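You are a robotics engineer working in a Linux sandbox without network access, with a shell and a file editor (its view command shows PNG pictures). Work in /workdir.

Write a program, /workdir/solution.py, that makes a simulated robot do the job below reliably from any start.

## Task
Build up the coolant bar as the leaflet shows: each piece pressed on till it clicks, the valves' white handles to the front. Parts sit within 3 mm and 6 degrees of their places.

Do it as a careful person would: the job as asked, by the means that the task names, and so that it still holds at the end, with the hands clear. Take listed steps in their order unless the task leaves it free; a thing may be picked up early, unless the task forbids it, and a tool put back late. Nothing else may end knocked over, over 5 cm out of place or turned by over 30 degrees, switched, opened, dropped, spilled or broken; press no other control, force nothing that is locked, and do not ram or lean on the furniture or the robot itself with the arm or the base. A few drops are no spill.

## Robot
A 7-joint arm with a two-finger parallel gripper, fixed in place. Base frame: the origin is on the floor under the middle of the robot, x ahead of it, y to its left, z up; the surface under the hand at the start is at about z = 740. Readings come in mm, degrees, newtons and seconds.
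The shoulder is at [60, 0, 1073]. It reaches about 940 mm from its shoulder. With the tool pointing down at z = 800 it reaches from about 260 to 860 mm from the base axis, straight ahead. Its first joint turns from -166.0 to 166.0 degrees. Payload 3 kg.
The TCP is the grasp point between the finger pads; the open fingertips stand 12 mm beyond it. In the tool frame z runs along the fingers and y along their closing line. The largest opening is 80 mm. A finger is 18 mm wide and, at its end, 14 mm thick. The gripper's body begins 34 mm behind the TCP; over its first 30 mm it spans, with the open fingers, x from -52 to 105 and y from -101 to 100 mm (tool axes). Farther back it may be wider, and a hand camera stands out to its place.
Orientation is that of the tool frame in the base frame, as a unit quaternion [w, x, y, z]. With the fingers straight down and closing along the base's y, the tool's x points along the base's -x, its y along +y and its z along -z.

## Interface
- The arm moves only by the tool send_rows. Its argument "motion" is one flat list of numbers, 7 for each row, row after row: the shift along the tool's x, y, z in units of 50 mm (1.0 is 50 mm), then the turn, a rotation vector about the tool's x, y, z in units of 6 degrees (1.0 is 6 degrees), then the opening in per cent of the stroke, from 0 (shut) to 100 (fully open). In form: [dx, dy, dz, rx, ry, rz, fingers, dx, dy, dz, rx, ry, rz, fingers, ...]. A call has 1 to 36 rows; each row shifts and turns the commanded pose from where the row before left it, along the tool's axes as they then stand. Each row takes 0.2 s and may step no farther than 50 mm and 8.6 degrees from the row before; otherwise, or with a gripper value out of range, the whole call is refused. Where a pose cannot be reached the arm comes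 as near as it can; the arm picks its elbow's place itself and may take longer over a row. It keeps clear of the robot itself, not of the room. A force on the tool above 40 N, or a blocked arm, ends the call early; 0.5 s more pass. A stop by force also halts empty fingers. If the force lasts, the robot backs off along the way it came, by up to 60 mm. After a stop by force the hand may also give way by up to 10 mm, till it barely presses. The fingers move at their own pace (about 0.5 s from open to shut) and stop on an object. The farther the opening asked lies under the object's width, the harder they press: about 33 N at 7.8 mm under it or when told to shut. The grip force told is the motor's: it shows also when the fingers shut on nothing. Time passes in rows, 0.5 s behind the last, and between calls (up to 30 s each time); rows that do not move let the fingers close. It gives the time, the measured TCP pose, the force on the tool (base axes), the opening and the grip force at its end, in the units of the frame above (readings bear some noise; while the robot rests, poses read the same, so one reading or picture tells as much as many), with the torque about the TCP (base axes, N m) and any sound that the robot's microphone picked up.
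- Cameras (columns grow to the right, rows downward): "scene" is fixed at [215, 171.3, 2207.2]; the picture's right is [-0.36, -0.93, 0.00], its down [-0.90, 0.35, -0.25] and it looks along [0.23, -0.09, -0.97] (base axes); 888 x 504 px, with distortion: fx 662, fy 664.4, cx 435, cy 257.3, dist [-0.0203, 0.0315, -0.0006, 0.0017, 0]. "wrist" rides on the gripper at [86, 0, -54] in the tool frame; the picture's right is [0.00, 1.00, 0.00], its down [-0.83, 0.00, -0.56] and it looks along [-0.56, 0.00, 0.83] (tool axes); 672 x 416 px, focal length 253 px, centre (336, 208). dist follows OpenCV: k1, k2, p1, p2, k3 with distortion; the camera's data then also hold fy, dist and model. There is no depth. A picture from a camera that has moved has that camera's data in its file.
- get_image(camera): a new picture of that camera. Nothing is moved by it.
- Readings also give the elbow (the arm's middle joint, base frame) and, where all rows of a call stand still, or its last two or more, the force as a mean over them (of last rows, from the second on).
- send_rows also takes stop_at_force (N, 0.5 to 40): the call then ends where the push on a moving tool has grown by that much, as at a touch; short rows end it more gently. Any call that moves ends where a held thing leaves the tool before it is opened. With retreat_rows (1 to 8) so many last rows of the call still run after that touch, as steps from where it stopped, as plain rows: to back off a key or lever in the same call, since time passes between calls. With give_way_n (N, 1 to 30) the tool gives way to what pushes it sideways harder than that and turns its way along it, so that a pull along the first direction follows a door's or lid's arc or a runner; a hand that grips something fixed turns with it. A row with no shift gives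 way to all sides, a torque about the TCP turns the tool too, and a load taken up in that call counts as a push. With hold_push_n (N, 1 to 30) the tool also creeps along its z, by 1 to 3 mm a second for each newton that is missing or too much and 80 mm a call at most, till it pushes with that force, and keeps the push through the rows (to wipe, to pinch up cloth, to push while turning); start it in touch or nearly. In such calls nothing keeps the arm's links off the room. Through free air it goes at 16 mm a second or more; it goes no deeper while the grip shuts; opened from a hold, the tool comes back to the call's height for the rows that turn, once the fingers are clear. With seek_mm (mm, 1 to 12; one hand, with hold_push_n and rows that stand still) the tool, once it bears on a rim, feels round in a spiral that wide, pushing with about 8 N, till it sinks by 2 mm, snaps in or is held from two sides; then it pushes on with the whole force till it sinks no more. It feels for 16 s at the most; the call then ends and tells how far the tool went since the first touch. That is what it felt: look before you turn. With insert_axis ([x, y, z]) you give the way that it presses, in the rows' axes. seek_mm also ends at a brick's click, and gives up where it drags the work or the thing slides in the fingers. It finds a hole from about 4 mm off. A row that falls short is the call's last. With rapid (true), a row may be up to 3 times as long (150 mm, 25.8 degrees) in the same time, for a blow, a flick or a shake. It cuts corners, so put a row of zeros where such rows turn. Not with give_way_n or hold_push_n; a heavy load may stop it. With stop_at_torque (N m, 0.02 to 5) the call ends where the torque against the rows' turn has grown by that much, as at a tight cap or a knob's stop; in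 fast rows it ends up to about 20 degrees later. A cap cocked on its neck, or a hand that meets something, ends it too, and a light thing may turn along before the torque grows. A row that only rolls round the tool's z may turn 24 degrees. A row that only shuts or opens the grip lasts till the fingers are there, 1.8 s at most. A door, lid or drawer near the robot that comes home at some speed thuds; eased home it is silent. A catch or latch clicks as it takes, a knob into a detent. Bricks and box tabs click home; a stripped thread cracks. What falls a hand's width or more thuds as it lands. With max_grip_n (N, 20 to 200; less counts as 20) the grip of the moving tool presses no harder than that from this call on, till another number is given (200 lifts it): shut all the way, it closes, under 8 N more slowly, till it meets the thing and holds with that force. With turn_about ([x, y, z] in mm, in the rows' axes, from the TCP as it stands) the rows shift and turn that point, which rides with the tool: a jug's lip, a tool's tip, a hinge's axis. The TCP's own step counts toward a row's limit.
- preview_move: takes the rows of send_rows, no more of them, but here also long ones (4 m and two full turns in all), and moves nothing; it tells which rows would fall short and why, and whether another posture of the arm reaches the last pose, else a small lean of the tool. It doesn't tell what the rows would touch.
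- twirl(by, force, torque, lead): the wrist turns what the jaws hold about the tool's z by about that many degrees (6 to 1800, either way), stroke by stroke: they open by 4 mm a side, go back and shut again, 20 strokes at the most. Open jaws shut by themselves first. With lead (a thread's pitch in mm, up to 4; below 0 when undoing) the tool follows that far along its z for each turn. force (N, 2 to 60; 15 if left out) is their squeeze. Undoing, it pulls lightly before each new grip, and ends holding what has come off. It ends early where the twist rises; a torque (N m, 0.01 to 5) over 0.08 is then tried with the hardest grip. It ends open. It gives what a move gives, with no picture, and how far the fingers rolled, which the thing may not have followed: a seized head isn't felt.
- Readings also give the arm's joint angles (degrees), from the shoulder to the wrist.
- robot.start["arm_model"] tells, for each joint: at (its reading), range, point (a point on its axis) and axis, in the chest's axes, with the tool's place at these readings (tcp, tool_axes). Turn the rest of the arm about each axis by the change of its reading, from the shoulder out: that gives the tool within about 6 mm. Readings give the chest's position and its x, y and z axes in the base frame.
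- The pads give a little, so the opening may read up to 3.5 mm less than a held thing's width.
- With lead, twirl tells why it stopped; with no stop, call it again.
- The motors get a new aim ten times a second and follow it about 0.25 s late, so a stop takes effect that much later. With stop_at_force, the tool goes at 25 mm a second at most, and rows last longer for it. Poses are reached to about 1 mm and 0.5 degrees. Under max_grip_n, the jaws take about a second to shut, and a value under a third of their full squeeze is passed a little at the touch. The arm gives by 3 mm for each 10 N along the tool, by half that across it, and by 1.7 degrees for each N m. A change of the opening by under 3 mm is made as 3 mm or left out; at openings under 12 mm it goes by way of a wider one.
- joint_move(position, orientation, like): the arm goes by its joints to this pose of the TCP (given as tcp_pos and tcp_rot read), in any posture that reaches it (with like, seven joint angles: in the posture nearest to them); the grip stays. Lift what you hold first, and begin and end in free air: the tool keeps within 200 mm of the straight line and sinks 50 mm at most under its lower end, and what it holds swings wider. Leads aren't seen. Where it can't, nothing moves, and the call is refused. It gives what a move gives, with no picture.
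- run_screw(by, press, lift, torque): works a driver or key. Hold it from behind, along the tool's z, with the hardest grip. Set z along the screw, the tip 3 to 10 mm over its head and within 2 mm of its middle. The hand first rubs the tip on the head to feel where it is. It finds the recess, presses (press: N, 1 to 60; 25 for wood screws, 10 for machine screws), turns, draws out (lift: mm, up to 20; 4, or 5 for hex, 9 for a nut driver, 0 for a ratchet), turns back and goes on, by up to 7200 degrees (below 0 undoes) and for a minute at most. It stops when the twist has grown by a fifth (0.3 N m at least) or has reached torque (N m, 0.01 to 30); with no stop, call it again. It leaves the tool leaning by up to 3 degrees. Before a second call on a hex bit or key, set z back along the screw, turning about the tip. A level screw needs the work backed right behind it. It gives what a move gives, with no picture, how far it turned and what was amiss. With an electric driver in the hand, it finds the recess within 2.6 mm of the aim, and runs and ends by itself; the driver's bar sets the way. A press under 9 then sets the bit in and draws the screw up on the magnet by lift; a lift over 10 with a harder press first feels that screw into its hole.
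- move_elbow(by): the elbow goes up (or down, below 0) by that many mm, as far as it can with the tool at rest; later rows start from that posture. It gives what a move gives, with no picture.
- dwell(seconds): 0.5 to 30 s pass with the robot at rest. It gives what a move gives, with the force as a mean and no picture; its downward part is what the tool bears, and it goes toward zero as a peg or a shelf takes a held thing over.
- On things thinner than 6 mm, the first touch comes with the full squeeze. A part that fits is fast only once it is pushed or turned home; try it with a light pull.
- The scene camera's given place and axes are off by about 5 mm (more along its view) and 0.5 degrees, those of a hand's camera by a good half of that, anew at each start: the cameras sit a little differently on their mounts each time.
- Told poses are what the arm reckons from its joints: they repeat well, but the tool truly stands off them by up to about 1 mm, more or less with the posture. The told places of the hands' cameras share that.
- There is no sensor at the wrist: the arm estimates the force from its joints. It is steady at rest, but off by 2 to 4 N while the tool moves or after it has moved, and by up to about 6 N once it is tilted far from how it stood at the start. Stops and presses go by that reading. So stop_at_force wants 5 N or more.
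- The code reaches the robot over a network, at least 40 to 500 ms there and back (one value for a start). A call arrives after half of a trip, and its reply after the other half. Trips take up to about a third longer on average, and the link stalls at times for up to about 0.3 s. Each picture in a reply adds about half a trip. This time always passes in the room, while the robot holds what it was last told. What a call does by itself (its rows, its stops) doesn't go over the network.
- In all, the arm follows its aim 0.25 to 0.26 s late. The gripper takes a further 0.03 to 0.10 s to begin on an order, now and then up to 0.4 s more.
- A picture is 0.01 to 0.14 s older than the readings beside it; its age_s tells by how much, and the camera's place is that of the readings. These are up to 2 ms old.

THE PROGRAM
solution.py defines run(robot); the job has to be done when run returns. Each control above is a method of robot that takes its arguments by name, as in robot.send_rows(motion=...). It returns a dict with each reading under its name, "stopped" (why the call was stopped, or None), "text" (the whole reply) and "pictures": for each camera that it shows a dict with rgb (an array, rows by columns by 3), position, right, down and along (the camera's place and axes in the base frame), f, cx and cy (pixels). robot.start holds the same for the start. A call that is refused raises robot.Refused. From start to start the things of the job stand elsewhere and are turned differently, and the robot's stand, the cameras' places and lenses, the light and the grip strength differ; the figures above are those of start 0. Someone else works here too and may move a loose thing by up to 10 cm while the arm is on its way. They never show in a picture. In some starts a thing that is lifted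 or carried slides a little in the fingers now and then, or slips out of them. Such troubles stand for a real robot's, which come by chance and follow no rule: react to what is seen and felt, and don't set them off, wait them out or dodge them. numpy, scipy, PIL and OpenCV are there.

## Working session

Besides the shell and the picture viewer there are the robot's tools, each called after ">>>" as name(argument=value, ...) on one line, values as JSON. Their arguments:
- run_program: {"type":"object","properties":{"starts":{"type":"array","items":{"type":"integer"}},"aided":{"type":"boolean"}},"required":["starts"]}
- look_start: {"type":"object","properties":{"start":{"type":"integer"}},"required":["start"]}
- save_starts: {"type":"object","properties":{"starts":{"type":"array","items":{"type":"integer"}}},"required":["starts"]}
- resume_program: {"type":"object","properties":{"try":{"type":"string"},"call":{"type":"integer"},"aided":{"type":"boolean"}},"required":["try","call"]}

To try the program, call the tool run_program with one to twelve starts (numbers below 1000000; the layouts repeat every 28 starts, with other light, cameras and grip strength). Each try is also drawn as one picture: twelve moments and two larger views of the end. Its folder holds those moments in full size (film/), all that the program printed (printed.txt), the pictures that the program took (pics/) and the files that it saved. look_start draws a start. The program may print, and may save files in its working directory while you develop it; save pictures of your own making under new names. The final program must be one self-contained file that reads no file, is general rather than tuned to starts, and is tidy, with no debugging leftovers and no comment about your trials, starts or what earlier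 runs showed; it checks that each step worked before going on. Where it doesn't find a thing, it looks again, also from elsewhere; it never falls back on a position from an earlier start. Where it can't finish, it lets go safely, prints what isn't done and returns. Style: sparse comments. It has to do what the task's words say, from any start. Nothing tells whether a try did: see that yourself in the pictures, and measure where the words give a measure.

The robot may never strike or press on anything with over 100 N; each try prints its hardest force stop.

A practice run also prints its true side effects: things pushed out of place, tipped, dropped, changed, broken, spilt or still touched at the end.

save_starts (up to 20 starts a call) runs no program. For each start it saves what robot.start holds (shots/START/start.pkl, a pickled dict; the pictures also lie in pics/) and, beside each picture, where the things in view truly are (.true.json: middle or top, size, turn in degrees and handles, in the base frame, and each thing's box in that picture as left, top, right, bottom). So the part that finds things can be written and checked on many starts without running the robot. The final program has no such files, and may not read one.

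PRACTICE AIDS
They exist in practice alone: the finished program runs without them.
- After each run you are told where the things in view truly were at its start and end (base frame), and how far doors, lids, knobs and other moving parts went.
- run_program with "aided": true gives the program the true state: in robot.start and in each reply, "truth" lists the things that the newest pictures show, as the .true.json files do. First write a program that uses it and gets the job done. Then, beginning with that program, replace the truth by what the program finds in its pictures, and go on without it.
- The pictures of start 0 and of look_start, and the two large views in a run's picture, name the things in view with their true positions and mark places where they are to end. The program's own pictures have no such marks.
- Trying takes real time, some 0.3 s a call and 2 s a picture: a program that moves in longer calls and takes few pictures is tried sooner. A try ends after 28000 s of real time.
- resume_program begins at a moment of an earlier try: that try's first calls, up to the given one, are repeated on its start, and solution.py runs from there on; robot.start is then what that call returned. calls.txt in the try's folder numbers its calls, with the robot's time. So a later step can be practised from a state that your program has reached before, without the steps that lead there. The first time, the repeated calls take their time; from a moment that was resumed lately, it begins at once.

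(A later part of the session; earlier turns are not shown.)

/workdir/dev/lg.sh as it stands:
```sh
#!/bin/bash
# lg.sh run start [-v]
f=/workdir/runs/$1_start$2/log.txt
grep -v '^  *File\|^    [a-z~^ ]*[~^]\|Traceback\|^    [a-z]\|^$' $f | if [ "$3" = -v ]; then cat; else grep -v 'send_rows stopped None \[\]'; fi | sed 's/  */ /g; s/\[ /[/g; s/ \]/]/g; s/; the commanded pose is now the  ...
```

```bash
cd /workdir; cat dev/show.py; cat dev/t_h3.py; OMP_NUM_THREADS=1 python3 dev/show.py 2 1 021.42:41 021.42:42 021.42:43 021.42:18
```

```text
exec(open('/workdir/dev/lib.py').read())
# usage: show.py cols zoom run:n[:lab] ...   (zoom 1 = whole picture; else crop round the tcp / a named thing)
cols,z=int(sys.argv[1]),float(sys.argv[2]); ims=[]
for a in sys.argv[3:]:
    r,n,*o=a.split(':'); r=r.replace('.','_start')
    v,d=recall(r,int(n)); bs=list(d['things'].values())+([d['held']] if d['held'] else [])
    if 'lab' in o: v.rgb=PAL[v.labels][:,:,::-1].astype(np.float32)
    if 'raw' in o: bs=[]
    c=[b.middle for k,b in d['things'].items() if k.replace(' ','') in o]
    im=overlay(v,bs) if z==1 else overlay(v,bs,z,c[0] if c else apply(v.tool,(0,0,15)),int(200/z))
    cv2.putText(im,a,(4,14),0,.5,(255,255,0),1); ims.append(im)
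tile(ims,cols)
src=open('/workdir/src/g_job.py').read()
exec(open('/workdir/dev/lib.py').read())
TN={'cap':'blanking cap','jet':'jet nozzle','fan':'fan nozzle','rose':'rose nozzle',**{f'{c} pipe':f'{c} jointed pipe' for c in ('long','short','medium')}}
FITS=[]
src=src.replace("            return share, 0.5 * share + merit","            FITS.append((share, merit(body.T[None])[0], filling(load.name, body.T[None], [view])[0], body.T, T))\n            return share, 0.5 * share + merit")
exec(src)
ims=[]
for a in sys.argv[1:]:
    r,n=a.split(':'); j,v,d=job_at(r.replace('.','_start'),int(n)); L=j.load; t=d['truth'][TN.get(L.name,L.name)]; P=PARTS[L.name].points
    FITS.clear(); g=j.in_hand(v); print(a,L.name,d['width'],t['tilt'])
    for s,m,f,T,T0 in FITS:
        e=lambda T:(apply(T,(P.min(0)+P.max(0))/2)-t['centre'],round(angle(T[:3,2],EZ)))
        print('  share %.2f merit %.2f fill %.2f'%(s,m,f),*e(T),' from',*e(T0))
    held=v.tool@inverse(L.grip); T=shifted(held,t['centre']-apply(held,(P.min(0)+P.max(0))/2))
    print('  true-ish fill',filling(L.name,T[None],[v]))
    for T in (T,v.tool@inverse(g)): ims.append(overlay(v,[Body(PARTS[L.name],T)],2,apply(v.tool,(0,0,15)),100))
    v.rgb=PAL[v.labels][:,:,::-1].astype(np.float32); ims.append(overlay(v,[],2,apply(v.tool,(0,0,15)),100))
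tile(ims,3)
```

View /workdir/v/m.png

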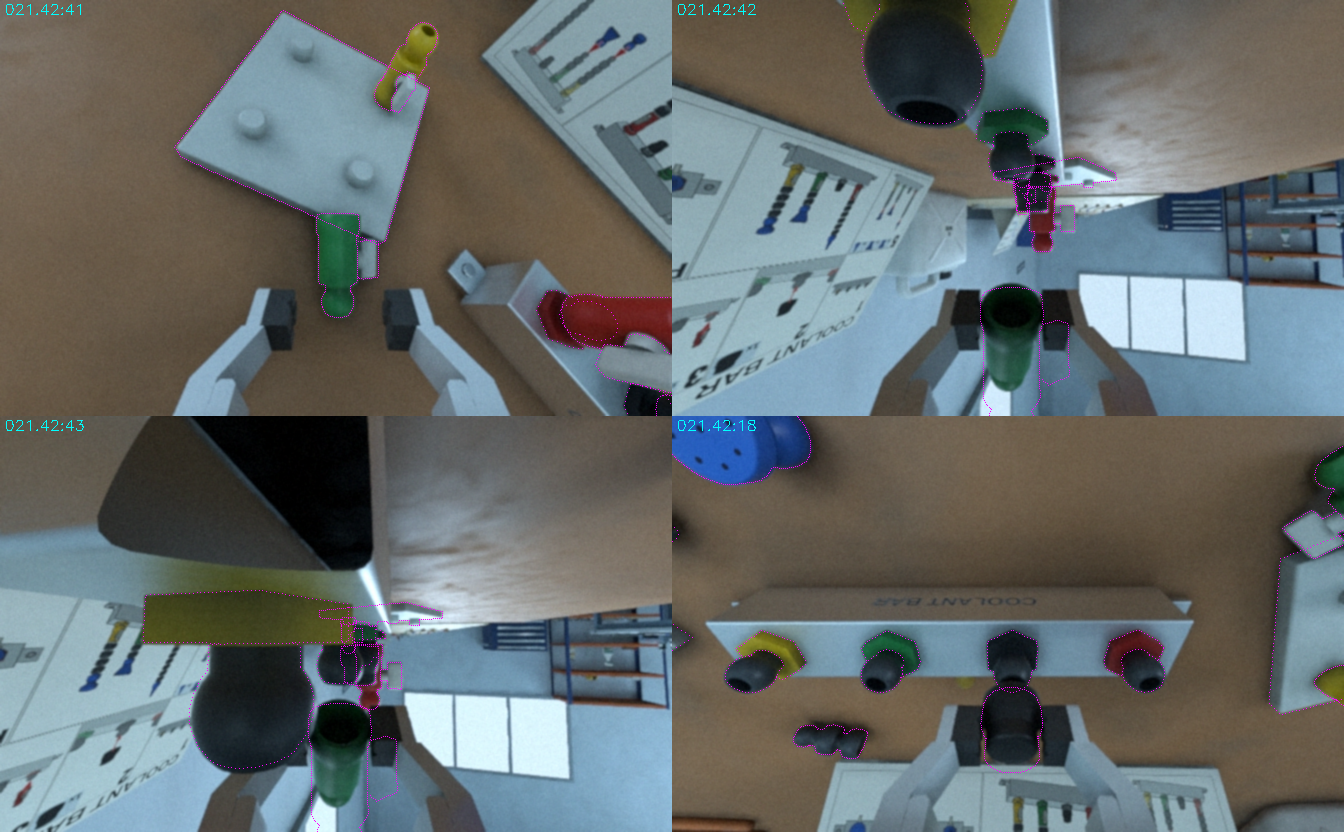

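```bash
cd /workdir; OMP_NUM_THREADS=1 python3 dev/t_h3.py 021.42:42 021.42:43 021.42:18; cat src/c_vision.py
```

```text
021.42:42 green valve 24.5 34
  share 0.21 merit 0.64 fill 0.65 [  8.4 -17.6   0.8] 1  from [  8.7 -18.1   1.7] 0
  share 0.45 merit 0.40 fill 0.58 [ 19.8 -35.8  -4.3] 65  from [ 19.5 -35.4  -6.2] 65
  share 0.20 merit 0.43 fill 0.56 [ 15.7 -29.4   0.2] 40  from [ 15.6 -29.2  -0.6] 40
  share 0.15 merit 0.45 fill 0.63 [  9.9 -20.    1.1] 25  from [  9.6 -19.5  -1.1] 25
  share 0.17 merit 0.58 fill 0.72 [  8.5 -17.8   0.1] 16  from [  8.5 -17.7   0.4] 15
  share 0.14 merit 0.60 fill 0.65 [  6.6 -14.7   0.9] 3  from [  6.1 -13.9  -1.3] 5
  share 0.11 merit 0.60 fill 0.66 [  5.8 -13.5   0.9] 8  from [  5.2 -12.5  -2.1] 10
  share 0.30 merit 0.54 fill 0.68 [ 4.  -9.1 -7.3] 29  from [  4.2 -10.9  -5.5] 25
  share 0.43 merit 0.52 fill 0.69 [ 1.8 -6.7 -5.8] 47  from [  0.6  -5.1 -11.3] 50
  share 0.09 merit 0.59 fill 0.78 [  1.   -5.5 -11.8] 61  from [  0.8  -5.4 -13.6] 60
  true-ish fill [0.7]
021.42:43 green valve 24.5 34
  share 0.19 merit 0.63 fill 0.65 [  8.8 -17.1   1.5] 1  from [  9.1 -17.7   2.5] 0
  share 0.15 merit 0.39 fill 0.62 [ 19.1 -33.3  -3.7] 66  from [ 18.4 -32.2  -7.8] 65
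  share 0.22 merit 0.43 fill 0.56 [ 16.3 -28.9   1. ] 40  from [ 16.1 -28.6   0.2] 40
  share 0.13 merit 0.48 fill 0.60 [ 12.4 -22.8   0.7] 24  from [ 12.2 -22.5  -2.2] 25
  share 0.13 merit 0.55 fill 0.66 [ 11.7 -21.8  -1. ] 14  from [ 11.7 -21.7  -2.3] 15
  share 0.08 merit 0.65 fill 0.69 [  7.8 -15.6   1.1] 3  from [  7.1 -14.5  -2.1] 5
  share 0.13 merit 0.58 fill 0.66 [  6.5 -13.7   0.3] 19  from [  6.2 -13.   -2.3] 20
  share 0.00 merit 0.68 fill 0.79 [ 3.1 -8.4 -1.5] 25  from [ 3.3 -8.4 -1.5] 25
  share 0.44 merit 0.51 fill 0.69 [ 1.7 -5.3 -4. ] 45  from [ 0.3 -3.7 -8.9] 50
  share 0.47 merit 0.47 fill 0.65 [ 2.2 -6.5 -7.4] 53  from [  1.4  -5.5 -11. ] 55
  true-ish fill [0.7]
021.42:18 cap 24.1 0
  share 0.67 merit 0.82 fill 0.86 [-1.4 -2.8  1.9] 1  from [-0.7 -2.   3.9] 0
  true-ish fill [0.8]


# ---------------------------------------------------------------- pictures

def chroma(rgb):
    logs = np.log(cv2.GaussianBlur(rgb.astype(np.float32), (0, 0), 0.8) + 3)
    return logs[..., 0] - logs[..., 1], logs[..., 1] - logs[..., 2], logs.mean(-1)


def paint(canvas, outlines, value=1):
    for uv in outlines:
        corners16 = np.round(np.clip(uv, -2000, 3000) * 16).astype(np.int32)
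        cv2.fillConvexPoly(canvas, cv2.convexHull(corners16), value, shift=4)
    return canvas


def grown(mask, radius):
    disc = cv2.getStructuringElement(cv2.MORPH_ELLIPSE, (2 * radius + 1,) * 2)
    return cv2.dilate(mask.astype(np.uint8), disc) > 0


def sample(image, uv, smooth=True):
    uv = np.clip(uv, -9, 9999).astype(np.float32)
    return cv2.remap(image, uv, None, cv2.INTER_LINEAR if smooth else cv2.INTER_NEAREST)


class Lens:
    """What is learned about the hand camera: its colour cast and how it sits on its mount."""

    def __init__(self, rgb):
        a, b, light = chroma(rgb)
        wood = (a > 0.05) & (b > 0.1)
        self.light = np.median(light[wood])
        grey = (light > self.light) & (a < 0.02) & (np.abs(b) < 0.09)
        self.cast = (np.median(a[grey]), np.median(b[grey])) if grey.sum() > 500 else (-0.13, -0.02)
        self.error = np.zeros(6)

    def classify(self, rgb):
        a, b, light = chroma(rgb)
        a, b = a - self.cast[0], b - self.cast[1]
        wood = (a > 0.16) & (b > 0.12) & (a < 0.55) & (b < 0.45)
        light -= np.median(light[wood]) if wood.mean() > 0.1 else self.light
        grey = (a > -0.3) & (np.abs(b - a) < 0.3) & (a + b < np.interp(light, (-1.2, -0.8, -0.2), (0.75, 0.35, 0.26)))
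        black = grey & (light < -0.27)
        glints = ~grown(~grown(black, 3), 3) & grey & (light < 0.15)
        blue, sheen = (b < -0.28) & (a < -0.12) & (a + b < -0.58), (b < -0.1) & (b - a < -0.08)
        tests = {RED: (a > 0.5) & (a - b > 0.42), GREEN: (a < -0.14) & (b > 0.14) & (b - a > 0.42),
                 YELLOW: (b > 0.4) & (b - a > 0.32), BLUE: ndimage.binary_dilation(blue, iterations=40, mask=sheen),
                 BLACK: black | glints, WHITE: grey, WOOD: (a > 0.08) & (b > 0.05) & (a + b < 0.9)}
        return np.select(list(tests.values()), list(tests), OTHER).astype(np.uint8)


class View:
    """A picture of the hand camera."""

    def __init__(self, picture, width, lens):
        self.lens, self.width, self.shift = lens, width, np.zeros(3)
        axes = np.array([picture[key] for key in ("right", "down", "along")]).T
        self.told = pose(Rotation.from_matrix(axes).as_matrix(), picture["position"])
        self.f, self.centre = picture["f"], np.array([picture["cx"], picture["cy"]]) - 0.5
        self.rgb = cv2.GaussianBlur(picture["rgb"].astype(np.float32), (0, 0), 0.6)
        self.colours = lens.classify(picture["rgb"])
        self.update()
        self.mask_hand()

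    @property
    def tool(self):
        return shifted(self.told @ inverse(CAMERA), self.shift)

    def mask_hand(self):
        hand = self.paint([apply(self.tool, V) for V in fingers(self.width)])
        self.labels = np.where(grown(hand, 4 if self.lens.error.any() else 12), UNSEEN, self.colours).astype(np.uint8)
        self.labels[-14:] = UNSEEN

    def update(self):
        self.T = shifted(self.told @ twist(self.lens.error), self.shift)
        self.eye = self.T[:3, 3]
        self.matrix = np.diag([self.f, self.f, 1]) @ inverse(self.T)[:3]

    def project(self, points):
        P = self.matrix[:, :3] @ points.reshape(-1, 3).T + self.matrix[:, 3:]
        uv = P[:2] / np.maximum(P[2], 1.0) + self.centre[:, None]
        return cv2.transpose(uv).reshape(points.shape[:-1] + (2,))

    def shows(self, point, margin=0):
        uv = self.project(point)
        return ((uv > -margin) & (uv < np.array(self.colours.shape[::-1]) + margin)).all(-1)

    def at(self, points):
        """Colour classes where these points fall."""
        return sample(self.labels, self.project(points), False)

    def paint(self, pieces):
        ahead = [X for X in pieces if ((X - self.eye) @ self.T[:3, 2]).max() > 20]
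        return paint(np.zeros(self.colours.shape, np.uint8), [self.project(X) for X in ahead]) > 0

    def silhouette(self, body, colour=None):
        return self.paint([apply(body.T, V) for c, V in body.shape.pieces if colour in (None, c)])

    def clutter(self, point, span, colours, others):
        """Where, round a point, other things stand before it or have one of these colours."""
        pieces, ray = [], unit(point - self.eye)
        for other in others:
            shape = other.shape
            offsets = apply(other.T, shape.centres) - self.eye
            along = offsets @ ray
            aside = np.linalg.norm(offsets - along[:, None] * ray, axis=1) - np.linalg.norm(shape.halves, axis=1)
            close = aside < (span + 15) * along / np.linalg.norm(point - self.eye)
            if close.any():
                seen, eye = apply(inverse(other.T), np.array([point, self.eye]))
                nearest = np.clip(seen, shape.centres - shape.halves, shape.centres + shape.halves)
                hides = (((eye - nearest) * (seen - nearest)).sum(1) <= 0) | np.isin(shape.colours, colours)
                pieces += [apply(other.T, shape.pieces[i][1]) for i in np.flatnonzero(close & hides)]
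        return self.paint(pieces)


def outline(view, body):
    """Points along a body's outline: place, pixel, outward normal and colour."""
    shape = body.shape
    X = apply(body.T, shape.points)
    uv, depth = view.project(X).astype(np.float32), (X - view.eye) @ view.T[:3, 2]
    drawn = [(c, s) for c, s in zip(shape.colours, shape.slices) if c != OTHER and depth[s].min() > 15]
    if not drawn:
        return X[:0], uv[:0], uv[:0], shape.colours[:0]
    hulls = [cv2.convexHull(uv[s], returnPoints=False)[:, 0] + s.start for _, s in drawn]
    sizes = np.array([len(hull) for hull in hulls])
    firsts = np.cumsum(sizes) - sizes
    tails = np.concatenate(hulls)
    heads = np.roll(tails, -1)
    heads[firsts + sizes - 1] = tails[firsts]
    steps = uv[heads] - uv[tails]
    normals = unit(steps[:, ::-1] * (1, -1))
    lengths = np.hypot(*steps.T)
    run = np.cumsum(lengths)
    along = np.arange(0.5, run[-1], max(2.0, run[-1] / 500))
    side = np.searchsorted(run, along)
    t = ((run[side] - along) / lengths[side])[:, None]
    places, pixels = (A[tails[side]] * t + A[heads[side]] * (1 - t) for A in (X, uv))
    piece = np.searchsorted(firsts, side, "right") - 1
    colours, depths = np.array([c for c, _ in drawn]), np.array([depth[s].mean() for _, s in drawn])
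    beyond = normals @ (pixels + normals[side]).T - (uv[tails] * normals).sum(1)[:, None]
    covers = (colours[:, None] == colours[piece]) | (depths[:, None] < depths[piece])
    keep = ~(covers & ~np.logical_or.reduceat(beyond > 0, firsts)).any(0)
    return places[keep], pixels[keep], normals[side][keep], colours[piece][keep]


def edges(view, body, reach, hidden):
    """Outline points, how their pixels move with them, and how far outside them the picture's edge lies."""
    X, uv, normals, colours = outline(view, body)
    if not len(X):
        return X, X, np.zeros(0)
    offsets = np.arange(-reach - 4, reach + 4.1, 0.5)
    rays = uv[:, None] + offsets[:, None] * normals[:, None]
    labels = np.where(sample(hidden.view(np.uint8), rays, False), UNSEEN, sample(view.labels, rays, False))
    seen = (labels[:, np.abs(offsets) <= 2] != UNSEEN).all(1)
    X, rays, normals, labels, colours = X[seen], rays[seen], normals[seen], labels[seen], colours[seen]
    if not len(X):
        return X, X, np.zeros(0)
    inside = labels == colours[:, None]
    window = np.r_[np.full(6, 1 / 6), np.zeros(9)]
    outside = np.where(inside, 0.4 * (labels == WHITE), labels != UNSEEN)
    likely = np.minimum(ndimage.correlate1d(inside * 1.0, window, axis=1),
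                        ndimage.correlate1d(outside, window[::-1], axis=1))
    rgb = np.sqrt(sample(view.rgb, rays) + 4)
    slope = np.linalg.norm(np.gradient(rgb, axis=1), axis=-1)
    crest = slope >= ndimage.maximum_filter1d(slope, 3, axis=1)
    score = crest * (likely > 0.3) * np.sqrt(slope * likely) * (1 - 0.4 * (offsets / (reach + 0.5)) ** 2)
    best = 8 + score[:, 8:-8].argmax(1)
    index = np.arange(len(X))
    near = slope[index[:, None], best[:, None] + np.arange(-3, 4)]
    near = np.maximum(near - 0.6 * near[:, 3:4], 0) + 1e-9
    miss = np.where(score[index, best] > 0.25, offsets[best] + 0.5 * near @ np.arange(-3, 4) / near.sum(1), np.nan)
    P = (X - view.eye) @ view.T[:3, :3]
    gain = np.column_stack([normals, -(normals * P[:, :2]).sum(1) / P[:, 2]]) * view.f / P[:, 2:]
    return X, gain @ view.T[:3, :3].T, miss


def adjust(views, joints, others=(), reaches=(6, 4, 3, 2, 2), wobble=0.0, calibrate=False):
    """Fits outlines to the pictures, and returns for each body the share of its outline that lies on an edge.

    A joint is a list of bodies, a frame, and how far they may shift and turn together in that frame.
    With wobble the views may shift, and with calibrate the camera's seat is fitted too.
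    """
    lens, first = views[0].lens, 6 + 3 * len(views)
    spread = np.concatenate([np.array([3, 3, 4, 0.4, 0.4, 0.4]) * calibrate, np.full(first - 6, wobble)]
                            + [s for _, _, s in joints]) + 1e-5
    x = np.zeros(len(spread))
    if calibrate:
        x[:6] = lens.error
    if wobble:
        x[6:first] = np.concatenate([view.shift for view in views])
    begun = {body: body.T for bodies, _, _ in joints for body in bodies}
    movers = {body: [k for k, joint in enumerate(joints) if body in joint[0]] for body in begun}
    pairs = [(i, body, view.clutter(body.middle, body.shape.span, [body.shape.colour], set(others) - {body}))
             for body in begun for i, view in enumerate(views) if view.shows(body.middle, 150)]
    for reach in reaches:
        H, g = np.diag(spread ** -2), -x / spread ** 2
        counts = {body: np.zeros(2) for body in begun}
        for i, body, hidden in pairs:
            X, gain, miss = edges(views[i], body, reach, hidden)
            counts[body] += (np.abs(miss) < 1.2).sum(), len(miss)
            X, gain, miss = (a[np.isfinite(miss)] for a in (X, gain, miss))
            J = np.hstack([-levers(X, gain, views[i].T), -gain] + [levers(X, gain, joints[k][1]) for k in movers[body]])
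            weight = 1 / (1 + (miss / (0.35 * reach)) ** 2)
            used = np.concatenate([np.r_[:6, 6 + 3 * i:9 + 3 * i]] + [first + 6 * k + np.r_[:6] for k in movers[body]])
            swell, total = J.T @ weight, weight.sum() + 2  # blur and glare move a whole outline in or out
            H[np.ix_(used, used)] += J.T @ (J * weight[:, None]) - np.outer(swell, swell) / total
            g[used] += J.T @ (miss * weight) - swell * (miss @ weight) / total
        x += np.linalg.solve(H, g)
        if calibrate:
            lens.error = x[:6].copy()
        for i, view in enumerate(views):
            if wobble:
                view.shift = x[6 + 3 * i:9 + 3 * i].copy()
            view.update()
        moves = [frame @ twist(move) @ inverse(frame) for (_, frame, _), move in zip(joints, x[first:].reshape(-1, 6))]
        for body, T in begun.items():
            for k in reversed(movers[body]):
                T = moves[k] @ T
            body.T = T
    return [on / max(seen, 25) for on, seen in counts.values()]


def levers(X, gain, frame):
    return np.hstack([gain @ frame[:3, :3], np.radians(np.cross(X - frame[:3, 3], gain) @ frame[:3, :3])])


def free(body, mm=8, degrees=20):
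    return [body], pose(p=body.middle), np.repeat([mm, degrees], 3)


def flat(body, lift=0.3):
    return [body], pose(p=body.T[:3, 3]), np.array([8, 8, lift, 0, 0, 8])
```

View /workdir/v/m.png

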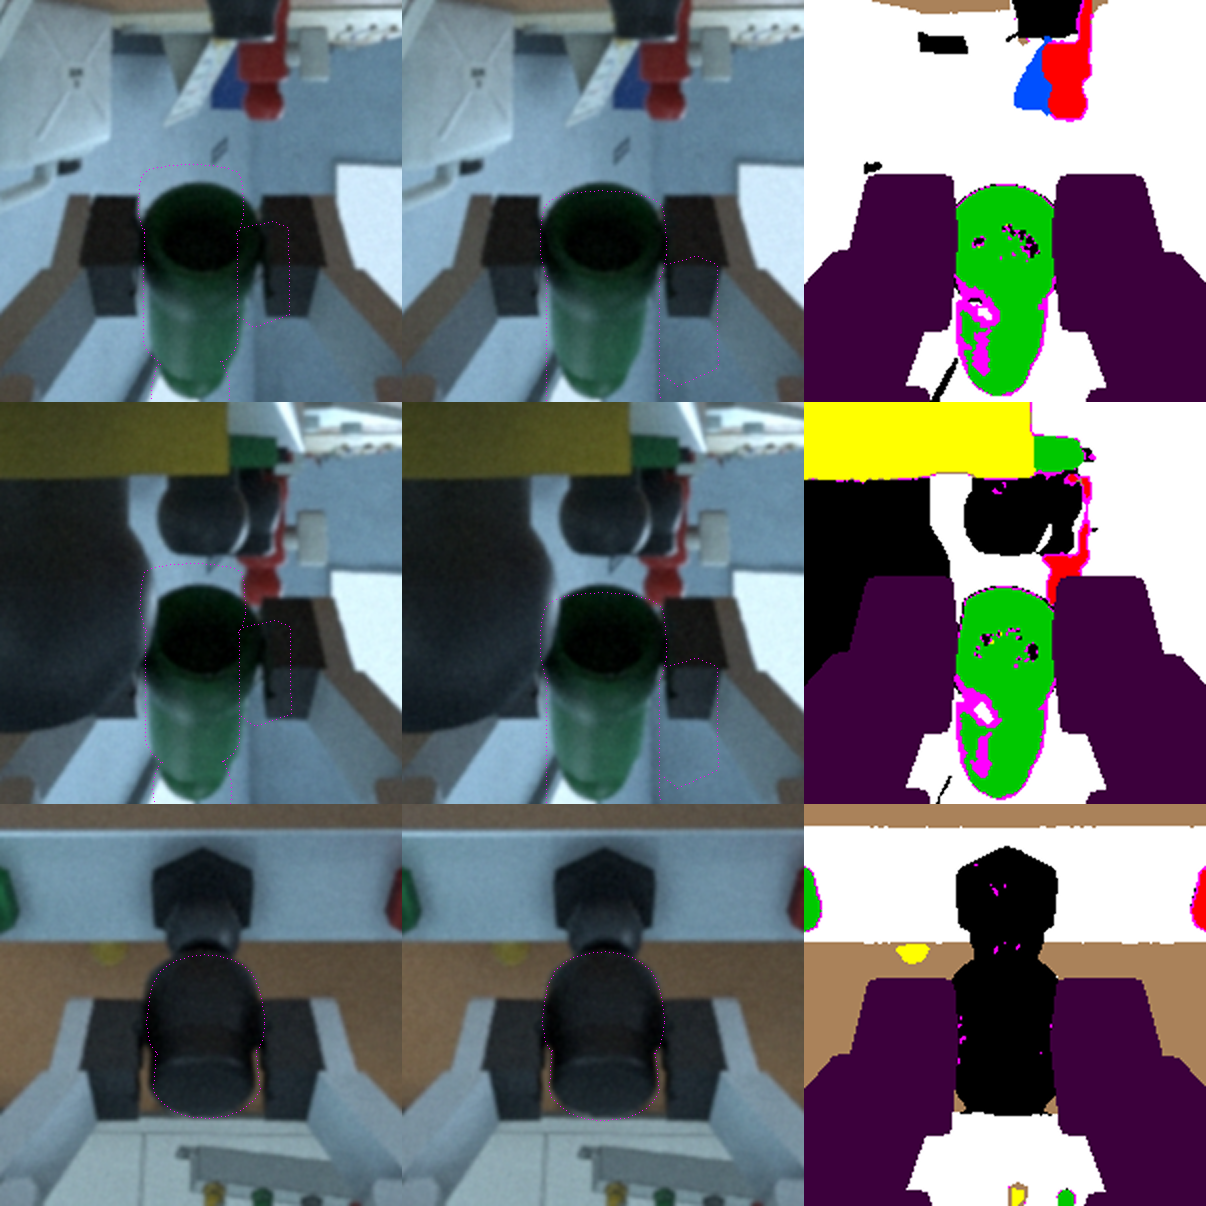

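```bash
cd /workdir; dev/lg.sh 021 42 -v | cut -c1-200 | awk '/ c9[3-9] | c10[0-9] | c26[6-9] | c27[0-9] | c28[0-4] /' | sed 's/send_rows stopped None//'; echo; dev/lg.sh 021 42 | cut -c1-360 | awk '/ c6[0-9][0-9] | c7[0-3][0-9] /'
```

```text
 185 c93 press tilt 0 dir [-0. 0.] q [48 38 -5 103 4 39 -5] idle [1.2 0.2 0.8]
 186 c94  [] [-0.2 0.1 12.3] [0.8, -1.4, 0.6] 24.1
 188 c95  [] [-0.1 -0.1 11.6] [-1.5, -2.7, 3.7] 24.1
 189 c96  [] [0.3 0.4 9.1] [-2.3, -2.4, 4.3] 24.1
 190 c97  [] [-0.3 0.2 7.5] [-2.6, -2.9, 5.6] 24.1
 191 c98  [] [-0.9 -0.4 3.6] [-4.8, -2.9, 4.7] 24.1
 192 c99  [] [-0.8 -0.4 3.] [-6.3, -5.4, 7.9] 24.1
 193 c100  [] [-0.7 -0.3 2.2] [-10.5, -7.6, 13.7] 24.1
 194 c101  [] [-0.7 -0.2 1.7] [-11.4, -8.5, 15.4] 24.1
 195 c102  [] [-0.5 0.1 1.3] [-11.9, -9.0, 18.8] 24.1
 196 c103  [] [-0.2 0.4 1.1] [-12.8, -9.7, 21.0] 24.1
 197 c104  [] [-0.1 0.5 1.] [-13.2, -8.3, 22.2] 24.1
 198 c105  [] [-0.1 0.5 0.9] [-15.5, -9.6, 26.4] 24.1
 199 c106  [] [-0. 0.4 0.9] [-16.3, -8.8, 27.9] 24.1
 200 c107  [] [0.4 0.4 0.9] [-15.3, -9.1, 27.2] 24.1
 201 c108  [] [0.7 1.1 0.2] [-16.3, -6.5, 32.6] 24.5
 203 c109 send_rows stopped stopped in row 2: the force on the tool passed its limit at 40 N (the readings are from after the stop) [] [1.1 1.4 0.1] [-1.9, -0.6, 2.3] 24.5
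 203 c109 press TROUBLE a move was stopped: stopped in row 2: the force on the tool passed its limit at 40 N (the readings are from after the stop)
 203 c109 mount TROUBLE a move was stopped: stopped in row 2: the force on the tool passed its limit at 40 N (the readings are from after the stop)
 203 c109 recover 
 203 c109 withdraw 
 423 c266 press tilt 52 dir [-0.4 0.7] q [28 47 -4 93 62 68 -137] idle [0.8 -0.4 0.3]
 424 c267  [] [0.8 0.1 10.7] [-0.3, -1.2, 0.0] 24.5
 425 c268  [] [-0.2 -0.1 8.3] [1.0, -1.0, 0.5] 24.5
 426 c269  [] [-0. -0.1 6.1] [1.4, -0.8, 1.0] 24.5
 427 c270  [] [0.1 0. 3.7] [0.0, -0.5, 1.1] 24.5
 428 c271  [] [0.3 0. 1.2] [1.8, -1.0, 1.4] 24.5
 429 c272  [] [1.1 -1.1 -0.2] [0.7, -3.2, 4.6] 24.5
 430 c273  [] [1.1 -1.1 -0.3] [0.7, -5.2, 10.1] 24.5
 432 c274  [] [1.1 -1.1 -0.3] [0.7, -4.7, 16.7] 24.5
 433 c275  [] [1.1 -1.1 -0.3] [-0.2, -6.7, 19.0] 24.5
 434 c276  [] [1.1 -1. -0.4] [0.7, -8.3, 22.3] 24.5
 435 c277  [] [0.9 -0.9 -0.5] [0.2, -11.7, 23.8] 24.5
 436 c278  [] [0.9 -0.9 -0.5] [-1.3, -12.4, 26.9] 24.5
 437 c279  [] [0.9 -0.9 -0.5] [-3.0, -15.0, 31.7] 24.5
 438 c280  [] [0.9 -0.9 -0.5] [-1.6, -16.1, 33.4] 24.5
 440 c281  [] [0.9 -0.9 -0.5] [1.3, -3.2, 1.6] 24.5
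 440 c281 press -> False rot [0.2 0.1 0.2]
 441 c282 mount TROUBLE the arm fell short
 441 c282 recover 
 441 c282 withdraw 
 442 c283 send_rows stopped stopped in row 3: the force on the tool passed its limit at 41 N (the readings are from after the stop) [] [588.6 392.6 814.5] [-2.2, -2.6, 16.1] 23.4
 442 c283 park 
 444 c284 joint_move stopped the held thing left the tool [] [571.8 385.3 825.9] [-3.6, -0.3, 8.1] 0.0
 444 c284 park TROUBLE a move was stopped: the held thing left the tool
 444 c284 withdraw TROUBLE a move was stopped: the held thing left the tool
 444 c284 recover TROUBLE a move was stopped: the held thing left the tool
 444 c284 recover 
 444 c284 withdraw 

 966 c607 fit_stack -> v101 n2 sh[77 89] shift[-0.2 0.4 -0.5] 
 966 c607 fit_stack -> v101 n2 sh[76 88] shift[-0.1 0.5 -0.7] 
 966 c607 fit_stack -> v101 n2 sh[76 89] shift[-0.1 0.4 -0.6] yel top[-0.3 -0.3] lean[-0.4 -0.4] yaw-1 r0.5 m0.3 err [0.7 -0.1 0.2] tilt 0.5/0 yaw 0 | med top[-0.3 -0.5] lean[-0. -0.1] r-0.9 m0.4 err [0. -0.7 -1.3] tilt 0.1/0
 966 c607 plan -> long pipe c2.0(0.7,0.4) lean-7 z137 w19/30 tilt8 4s
 966 c607 take long pipe
 980 c615 watch -> v103 err [-0.3 0.2 -0.6] tilt 0.0/0
 980 c615 plan -> long pipe c-0.0(0.6,0.5) lean-7 z137 w19/30 tilt7 4s
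 990 c621 close_on -> w 17.1 F [1.6 1. -1.]
 992 c622 mount 
 998 c627 in_hand -> v104 moved [0.4 -0. 0.8] [0.1 -2.1 -0.] err [-0.1 -0.2 -0.2] tilt 2.0/1
 1001 c629 in_hand -> v105 moved [-0.1 -0. 0.1] [-0. 0.1 0.] err [-0.3 -0.9 -0.6] tilt 0.2/1
 1001 c629 anchor -> [-0.4 0.3 -0.3]
 1005 c633 press tilt 5 dir [0.1 -0.] q [50 22 -1 102 -5 54 68] idle [0. 1. -0.9]
 1009 c637 press -> False rot [-0.2 -0. -0.1]
 1013 c641 press tilt 5 dir [0.1 -0.] q [50 22 -1 102 -6 54 68] idle [0.2 1.3 -1.3]
 1037 c662 press -> False rot [-0.1 -0. 0.5]
 1040 c666 press tilt 5 dir [0.1 -0.] q [50 21 -1 102 -6 54 68] idle [0.6 0.6 -1.3]
 1063 c686 press -> False rot [0.1 0.1 -0.3]
 1063 c686 mount TROUBLE the long pipe did not click
 1063 c686 recover 
 1063 c686 withdraw 
 1065 c687 park 
 1070 c692 in_hand -> v106 moved [-0.2 0. -0.6] [0.7 -3.8 -0.] err [-0.1 -0.6 -0.6] tilt 1.7/2
 1078 c697 survey 
 1117 c724 survey -> v112 eye [-1.4 -4.4 -3.5 -10.3 -7.8 -11.6] missing [] 8s
 1117 c724 true_up 5
 1138 c734 fit_stack -> v114 n2 sh[13] shift[0.5 -0.2 -0.2] 
 1138 c734 fit_stack -> v114 n2 sh[32] shift[0.5 -0.2 -0.2] 
 1138 c734 fit_stack -> v114 n2 sh[72] shift[0.8 0.1 -0.9] 
 1138 c734 fit_stack -> v114 n2 sh[76] shift[0.8 0. -0.8] 
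 1138 c734 fit_stack -> v114 n2 sh[77] shift[0.7 -0.1 -0.3] red top[-14.2 -2.5] lean[-18.2 -3.2] yaw-0 r1.5 m10.3 err [1.1 -0.1 -0.5] tilt 18.8/18 yaw -0
 1138 c734 trim red valve
 1138 c734 plan -> red valve c1.5(0.6,0.6) lean0 z31 w22/33 tilt19 4s
```

```bash
cd /workdir; dev/lg.sh 021 42 -v | cut -c1-200 | awk '/ c63[3-9] | c6[45][0-9] | c66[0-9] /' | sed 's/send_rows stopped None//'; cat dev/presses.py; OMP_NUM_THREADS=1 python3 dev/presses.py '02[01]*' | tail -70; OMP_NUM_THREADS=1 python3 dev/show.py 2 1 021.42:104 021.42:105
```

```text
 1005 c633 press tilt 5 dir [0.1 -0.] q [50 22 -1 102 -5 54 68] idle [0. 1. -0.9]
 1006 c634  [] [0.7 -0.2 12.7] [0.8, 1.9, 1.5] 17.1
 1007 c635  [] [0.6 -0.2 12.6] [1.5, 0.0, 6.8] 17.1
 1008 c636  [] [0.4 0.1 12.4] [0.0, 0.8, 9.7] 17.1
 1009 c637  [] [0.6 -0. 12.5] [0.5, 0.6, -0.7] 17.1
 1009 c637 press -> False rot [-0.2 -0. -0.1]
 1013 c641 press tilt 5 dir [0.1 -0.] q [50 22 -1 102 -6 54 68] idle [0.2 1.3 -1.3]
 1014 c642  [] [1.2 -0.4 12.1] [1.1, 0.9, -0.6] 17.1
 1015 c643  [] [0.6 -0.8 10.] [2.3, 0.9, 1.0] 17.1
 1016 c644  [] [0.3 0.4 6.7] [0.6, 0.5, 0.3] 17.1
 1017 c645  [] [-0.5 0. 4.7] [1.4, 1.8, -0.6] 17.1
 1018 c646  [] [-0.5 -0.2 1.7] [0.9, 1.1, -0.6] 17.1
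 1019 c647  [] [-0.1 0.1 -1.] [1.4, 1.3, 0.7] 17.1
 1020 c648  [] [0.3 0.1 -2.7] [0.1, 1.7, 0.9] 17.1
 1022 c649  [] [0.4 -0.1 -2.7] [0.2, 0.6, 5.7] 17.1
 1023 c650  [] [0.6 0. -2.8] [1.1, 1.0, 9.0] 17.1
 1024 c651  [] [0.7 0.2 -2.8] [1.5, -0.1, 12.0] 17.1
 1025 c652  [] [0.1 0.2 -2.8] [0.4, -1.1, 12.4] 17.1
 1026 c653  [] [-0.1 0.6 -2.8] [1.9, 0.6, 13.7] 17.1
 1027 c654  [] [0.1 0. -2.9] [2.2, 1.7, 16.7] 17.1
 1028 c655  [] [0.5 0.4 -3.1] [1.3, 1.4, 19.2] 17.1
 1029 c656  [] [0.5 0.2 -3.2] [2.0, -0.6, 22.4] 17.1
 1030 c657  [] [0.2 0.1 -3.2] [2.8, -0.3, 23.3] 17.1
 1031 c658  [] [0.2 0.3 -3.6] [3.0, -0.4, 25.0] 17.1
 1032 c659  [] [0.7 0.4 -3.7] [2.4, -0.7, 30.6] 17.1
 1033 c660  [] [0.1 0. -3.8] [2.3, 0.6, 30.8] 17.1
 1034 c661  [] [0.4 0.8 -3.9] [1.9, 0.7, 31.8] 17.1
 1037 c662  [] [-0.3 -0.3 -2.6] [1.4, 1.8, -0.4] 17.1
 1037 c662 press -> False rot [-0.1 -0. 0.5]
 1040 c666 press tilt 5 dir [0.1 -0.] q [50 21 -1 102 -6 54 68] idle [0.6 0.6 -1.3]
 1042 c667  [] [-0. 0.1 12.6] [0.5, 0.6, -2.1] 17.1
 1043 c668  [] [0.5 -0.4 10.4] [0.9, 0.8, 0.3] 17.1
 1044 c669  [] [-0.6 0.2 7.] [0.9, 0.2, 1.3] 17.1
import glob,re,sys,numpy as np
num=lambda s:np.array([float(x) for x in re.findall(r'-?\d+\.?\d*',s)])
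for f in sorted(glob.glob(f'/workdir/runs/{sys.argv[1]}/log.txt')):
    L=open(f).read().splitlines(); name=''; ih=''; w=''
    for i,l in enumerate(L):
        if ' take ' in l: name=l.split(' take ')[1]
        if 'watch ->' in l: w=l.split('err')[-1]
        if 'in_hand ->' in l: ih=l.split('err')[-1]
        if ' press tilt' in l:
            idle=num(l.split('idle')[1])[2]; tilt=l.split('tilt')[1].split()[0]; H=[];F=[]; snap=None
            for m in L[i+1:]:
                if 'send_rows' not in m: break
                b=re.findall(r'\[[^\]]*\]',m); H.append(num(b[-2])[2]); F.append(num(b[-1])[2]-idle)
                if 'snap' in m and snap is None: snap=len(H)-1
            k=next((k for k,x in enumerate(F) if x>9),None)
            sq=lambda s:re.sub(r'\s+',' ',s)
            print(f.split('/')[-2][4:].replace('start','s'),name[:7].ljust(7),tilt.rjust(3),'h9',None if k is None else H[k],'Fmax %.0f'%max(F),'snap',snap and H[snap],'n',len(H),'| W',sq(w)[:32],'| H',sq(ih)[:40])
s32 long pi   7 h9 0.6 Fmax 16 snap -0.4 n 11 | W  [-0.3 0.6 -0.6] tilt 0.0/0 | H  [-0.3 0.7 -1.1] tilt 0.1/1
s32 fan      98 h9 4.3 Fmax 15 snap 0.6 n 10 | W  [-0.3 0.1 -0.9] tilt 104.0/104 | H  [0.6 1.3 0.9] tilt 0.4/1 yaw 0
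s32 rose     54 h9 3.1 Fmax 16 snap -0.5 n 10 | W  [-0.2 0.7 0.1] tilt 82.0/83 | H  [-0.4 2.5 -0.1] tilt 0.2/1
s32 jet      67 h9 3.4 Fmax 16 snap -0.4 n 10 | W  [-0.6 0.8 -0.1] tilt 105.0/105 | H  [-1.7 0.8 0.5] tilt 0.1/0
s35 cap       7 h9 1.4 Fmax 10 snap 0.2 n 9 | W  [ 0.2 -0.2 -0.1] tilt 0.0/0 | H  [-0.9 0.3 0.1] tilt 0.4/0
s35 red val  17 h9 4.4 Fmax 20 snap -0.7 n 13 | W  [ 0.4 0.6 -0.7] tilt 0.0/0 yaw  | H  [-0.2 -0. -0.7] tilt 0.2/2 yaw -3
s35 green v   1 h9 4.4 Fmax 19 snap -0.4 n 12 | W  [ 0.3 0.4 -0.7] tilt 0.0/0 yaw  | H  [ 0.8 -1. 0.4] tilt 0.5/1 yaw 1
s35 yellow    8 h9 4.5 Fmax 19 snap -0.3 n 12 | W  [-0.3 0.4 -0.7] tilt 0.0/0 yaw  | H  [-0.2 -0.9 0.3] tilt 1.0/1 yaw 2
s35 short p  60 h9 0.2 Fmax 16 snap -0.8 n 11 | W  [-0.7 0.4 -0.3] tilt 90.0/90 | H  [-0.3 0.1 -0.1] tilt 0.9/2
s35 medium   69 h9 0.5 Fmax 16 snap -0.6 n 11 | W  [ 0.9 -0.1 -0.3] tilt 90.0/90 | H  [-0.3 0.4 -0.6] tilt 0.1/1
s35 long pi   0 h9 0.5 Fmax 17 snap -0.5 n 12 | W  [ 0.3 0. -0.6] tilt 0.0/0 | H  [ 0.1 0.5 -0.2] tilt 0.5/0
s35 fan      60 h9 4.1 Fmax 15 snap -0.8 n 10 | W  [ 0.5 -0.8 -0.9] tilt 104.0/104 | H  [0.5 0.4 0.2] tilt 0.4/1 yaw 17
s35 rose     90 h9 3.7 Fmax 15 snap -0.1 n 10 | W  [ 0.6 -0.1 0. ] tilt 82.0/82 | H  [-0.9 0. 0.3] tilt 0.2/1
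s35 jet      68 h9 3.3 Fmax 16 snap -0.8 n 10 | W  [ 0.3 -0.5 -0.1] tilt 105.0/105 | H  [-0.5 0.4 -0.9] tilt 0.1/1
s36 cap      23 h9 None Fmax 9 snap 0.2 n 8 | W  [-0. 0.2 -0.2] tilt 0.0/0 | H  [-1. 1.1 0. ] tilt 0.3/1
s36 red val  82 h9 4.9 Fmax 20 snap -0.6 n 11 | W  [-0.1 -0.3 -0.5] tilt 93.0/94 | H  [ 0.4 0.4 -0.3] tilt 0.2/0 yaw 0
s36 green v  63 h9 3.9 Fmax 21 snap -0.8 n 11 | W  [ 0.4 0.4 -0.5] tilt 93.0/93 | H  [ 0.7 -1.4 -0.6] tilt 0.4/2 yaw -1
s36 yellow    9 h9 2.8 Fmax 21 snap -2.2 n 14 | W  [ 0.3 -0.4 -0.7] tilt 0.0/0 yaw | H  [ 0.5 2.1 -1.9] tilt 1.0/1 yaw 1
s36 short p  52 h9 1.1 Fmax 17 snap -0.2 n 11 | W  [ 2. 0.2 -0.4] tilt 90.0/90 | H  [ 0.1 0.6 -0.2] tilt 0.2/1
s36 medium   60 h9 0.4 Fmax 14 snap -0.5 n 10 | W  [-0. 0.7 -0.3] tilt 90.0/90 | H  [0.3 1.9 0.1] tilt 0.2/0
s36 long pi  22 h9 0.9 Fmax 14 snap -0.4 n 11 | W  [ 0.2 -0.1 -0.6] tilt 0.0/0 | H  [ 0. 0.2 -0.2] tilt 0.2/0
s36 fan      60 h9 3.4 Fmax 15 snap -0.6 n 10 | W  [ 0.6 -0.4 -0.9] tilt 104.0/104 | H  [1.1 1.1 0.1] tilt 0.3/0 yaw -0
s36 rose     45 h9 3.9 Fmax 16 snap -1.0 n 11 | W  [ 0.7 1.1 -0.9] tilt 82.0/82 | H  [ 0.3 1.7 -0.6] tilt 0.2/0
s36 jet      67 h9 13.1 Fmax 11 snap None n 3 | W  [ 0.6 0.2 -0.1] tilt 105.0/105 | H  [-1.6 1.6 1.1] tilt 0.2/2
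s36 jet      67 h9 3.9 Fmax 17 snap 0.2 n 10 | W  [ 0.6 0.2 -0.1] tilt 105.0/105 | H  [-1.6 1.6 1.1] tilt 0.2/2
s37 cap      34 h9 -0.2 Fmax 10 snap -0.2 n 9 | W  [ 1.6 -0. -0.2] tilt 0.0/0 | H  [1.6 0.2 0. ] tilt 0.4/1
s37 red val   2 h9 4.5 Fmax 19 snap -0.8 n 13 | W  [ 0.6 0.6 -0.7] tilt 0.0/0 yaw  | H  [ 0.8 0.2 -0.1] tilt 0.6/1 yaw -1
s37 green v  60 h9 4.4 Fmax 17 snap -0.8 n 11 | W  [ 1.1 -0.1 0.5] tilt 93.0/94 | H  [ 0.8 -0.8 0.1] tilt 0.2/1 yaw -1
s37 yellow   47 h9 4.8 Fmax 20 snap -0.3 n 12 | W  [ 1.9 0.1 -0.5] tilt 93.0/94 | H  [ 0.6 -0.1 -1. ] tilt 0.8/2 yaw 1
s37 short p  69 h9 0.0 Fmax 14 snap -0.9 n 10 | W  [ 1.5 0.1 -0.4] tilt 90.0/90 | H  [ 1.2 -0.8 -1. ] tilt 0.3/1
s37 medium   90 h9 0.3 Fmax 15 snap -0.7 n 10 | W  [ 0.9 -0.1 -0.2] tilt 90.0/90 | H  [-0. -0.1 0.7] tilt 0.2/0
s37 long pi   7 h9 0.8 Fmax 17 snap -0.7 n 12 | W  [ 1.2 -1.1 -0.6] tilt 0.0/0 | H  [ 1.2 0.2 -0.6] tilt 0.2/0
s37 fan      60 h9 4.9 Fmax 18 snap -0.2 n 11 | W  [ 1.1 0.5 -0.9] tilt 104.0/104 | H  [2.6 0.1 0.7] tilt 0.5/1 yaw -2
s37 rose     52 h9 4.6 Fmax 16 snap -0.1 n 11 | W  [ 1.1 -0.1 -0.9] tilt 82.0/82 | H  [3.2 0.4 0.4] tilt 0.5/1
s37 jet      67 h9 5.4 Fmax 17 snap 1.0 n 11 | W  [ 0.3 -0.1 -0.1] tilt 105.0/105 | H  [ 1.1 -0.5 0.6] tilt 0.3/3
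s38 cap      15 h9 0.4 Fmax 9 snap 0.4 n 8 | W  [-0.2 -0.1 -0.2] tilt 0.0/0 | H  [ 0.5 0.8 -0.5] tilt 0.2/0
s38 red val  76 h9 4.6 Fmax 19 snap -0.3 n 11 | W  [-0.4 0. -0.1] tilt 92.8/94 | H  [ 0. -0.7 -0.7] tilt 0.5/1 yaw 0
s38 green v   1 h9 5.2 Fmax 19 snap -0.2 n 12 | W  [-0.3 0.1 -0.7] tilt 0.0/0 yaw  | H  [-0.4 0.1 -0.1] tilt 0.2/1 yaw -3
s38 yellow    2 h9 4.6 Fmax 18 snap -0.2 n 12 | W  [-0.4 0.6 -0.7] tilt 0.0/0 yaw  | H  [ 0.1 -0.1 -0.2] tilt 0.7/2 yaw 3
s38 short p  62 h9 None Fmax 2 snap None n 9 | W  [ 0.1 0.6 -0.4] tilt 90.0/90 | H  [-0. -0.3 -0.9] tilt 1.1/1
s38 short p  62 h9 None Fmax 1 snap None n 9 | W  [ 0.1 0.6 -0.4] tilt 90.0/90 | H  [-0. -0.3 -0.9] tilt 1.1/1
s38 short p  62 h9 None Fmax 0 snap None n 9 | W  [ 0.1 0.6 -0.4] tilt 90.0/90 | H  [-0. -0.3 -0.9] tilt 1.1/1
s38 green v  67 h9 5.7 Fmax 18 snap 0.4 n 10 | W  [ 0.4 0.1 -0.8] tilt 90.5/90 | H  [-0.4 -0. 0.6] tilt 0.2/1 yaw 1
s38 green v  68 h9 5.7 Fmax 16 snap 1.4 n 9 | W  [-0.9 0.6 2.2] tilt 86.6/90 | H  [-2.7 -1. 1.9] tilt 0.3/3 yaw -2
s39 cap       0 h9 0.5 Fmax 12 snap 0.5 n 9 | W  [ 0.1 -0.7 -0.2] tilt 0.0/0 | H  [-0.6 -0. -0.4] tilt 0.3/0
s39 red val  40 h9 5.4 Fmax 19 snap -0.4 n 12 | W  [ 0.8 0.5 -0.7] tilt 0.0/0 yaw  | H  [ 0.5 -1.2 0. ] tilt 0.3/2 yaw 1
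s39 green v  75 h9 4.3 Fmax 18 snap -0.5 n 11 | W  [ 0.6 1.5 -0.8] tilt 109.1/109 | H  [ 0.6 0.1 -0.3] tilt 0.2/1 yaw 4
s39 yellow   24 h9 5.7 Fmax 21 snap -0.2 n 14 | W  [ 0.5 0.2 -0.7] tilt 0.0/0 yaw  | H  [-0. 0.1 -0.7] tilt 0.4/2 yaw -0
s39 short p  68 h9 0.8 Fmax 16 snap -0.5 n 10 | W  [ 0.1 -0. -0.3] tilt 90.0/90 | H  [0.7 0.6 0.4] tilt 0.2/1
s39 medium   74 h9 0.6 Fmax 17 snap -0.4 n 10 | W  [-0.2 0.7 -0.4] tilt 90.0/90 | H  [0.5 2.6 0.4] tilt 0.8/0
s39 long pi   1 h9 1.2 Fmax 16 snap -0.0 n 11 | W  [-0.5 0.3 -0.6] tilt 0.0/0 | H  [ 0.4 0.2 -0.2] tilt 0.5/0
s39 fan      60 h9 2.3 Fmax 16 snap -2.7 n 11 | W  [ 0.2 -0.2 -0.9] tilt 104.0/104 | H  [-0.4 0.4 0.1] tilt 0.4/0 yaw 17
s39 rose     52 h9 3.3 Fmax 14 snap -0.1 n 10 | W  [ 0.5 0.4 -1. ] tilt 82.0/82 | H  [-0. 1.9 -0.7] tilt 0.3/0
s39 jet      53 h9 2.7 Fmax 15 snap -1.5 n 11 | W  [0.1 0.3 0.9] tilt 85.1/86 | H  [-0.1 -0.2 -0.5] tilt 0.1/2
s42 cap       0 h9 2.2 Fmax 32 snap None n 16 | W  [ 1.3 -1. -0.2] tilt 0.0/0 | H  [-1.5 -2.8 1.9] tilt 0.2/0
s42 cap       0 h9 1.4 Fmax 12 snap 0.3 n 9 | W  [-0.2 0.1 -0.2] tilt 0.0/0 | H  [-1.2 -1. -0.1] tilt 0.1/0
s42 red val   1 h9 4.4 Fmax 20 snap -0.9 n 13 | W  [ 1.1 -0.2 -0.7] tilt 0.0/0 yaw | H  [ 0. 0.1 -0.2] tilt 0.3/1 yaw -4
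s42 green v  52 h9 -0.3 Fmax 33 snap None n 15 | W  [ 0.9 -0.6 -0.4] tilt 106.1/109 | H  [ 9.1 -17.7 2.5] tilt 0.0/34
s42 yellow    1 h9 5.4 Fmax 21 snap -0.2 n 12 | W  [ 0.1 -1. -0.7] tilt 0.0/0 yaw  | H  [ 0.6 -1.1 -0.5] tilt 0.2/1 yaw -2
s42 yellow   15 h9 5.3 Fmax 16 snap 0.5 n 8 | W  [ 0.1 -1. -0.7] tilt 0.0/0 yaw  | H  [ 0.6 -1.1 -0.5] tilt 0.2/1 yaw -2
s42 short p  78 h9 1.1 Fmax 14 snap -0.0 n 10 | W  [ 1.2 -0.4 -0.4] tilt 90.0/90 | H  [ 0.2 -0.3 0.1] tilt 1.9/1
s42 medium   53 h9 1.2 Fmax 17 snap -0.1 n 11 | W  [ 0.2 -0.2 -0.4] tilt 90.0/90 | H  [ 0.2 -0.3 -0.9] tilt 0.3/0
s42 long pi   5 h9 12.4 Fmax 11 snap None n 4 | W  [-0.3 0.2 -0.6] tilt 0.0/0 | H  [-0.3 -0.9 -0.6] tilt 0.2/1
s42 long pi   5 h9 -2.8 Fmax 33 snap None n 21 | W  [-0.3 0.2 -0.6] tilt 0.0/0 | H  [-0.3 -0.9 -0.6] tilt 0.2/1
s42 long pi   5 h9 -3.2 Fmax 34 snap None n 20 | W  [-0.3 0.2 -0.6] tilt 0.0/0 | H  [-0.3 -0.9 -0.6] tilt 0.2/1
s42 long pi   0 h9 1.8 Fmax 36 snap None n 13 | W  [-0.3 0.2 -0.6] tilt 0.0/0 | H  [-0.1 -0.6 -0.6] tilt 1.7/2
s42 long pi   1 h9 0.1 Fmax 13 snap -1.9 n 11 | W  [ 0.5 -0.4 -0.6] tilt 0.0/0 | H  [ 0.3 -0.4 -1.1] tilt 0.2/0
s42 fan      52 h9 4.5 Fmax 16 snap -1.1 n 11 | W  [-0.1 -0.5 1.3] tilt 93.1/93 | H  [-0.5 -0.5 -0.1] tilt 0.0/3 yaw -0
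s42 rose      0 h9 3.2 Fmax 15 snap -1.1 n 12 | W  [-0. -0.3 -0.1] tilt 0.0/0 | H  [-0. -1.1 -0.3] tilt 0.6/1
s42 jet      68 h9 4.3 Fmax 17 snap -0.4 n 10 | W  [-0.2 -0.5 -0.1] tilt 105.0/105 | H  [0.1 0.4 0.1] tilt 0.1/1
```

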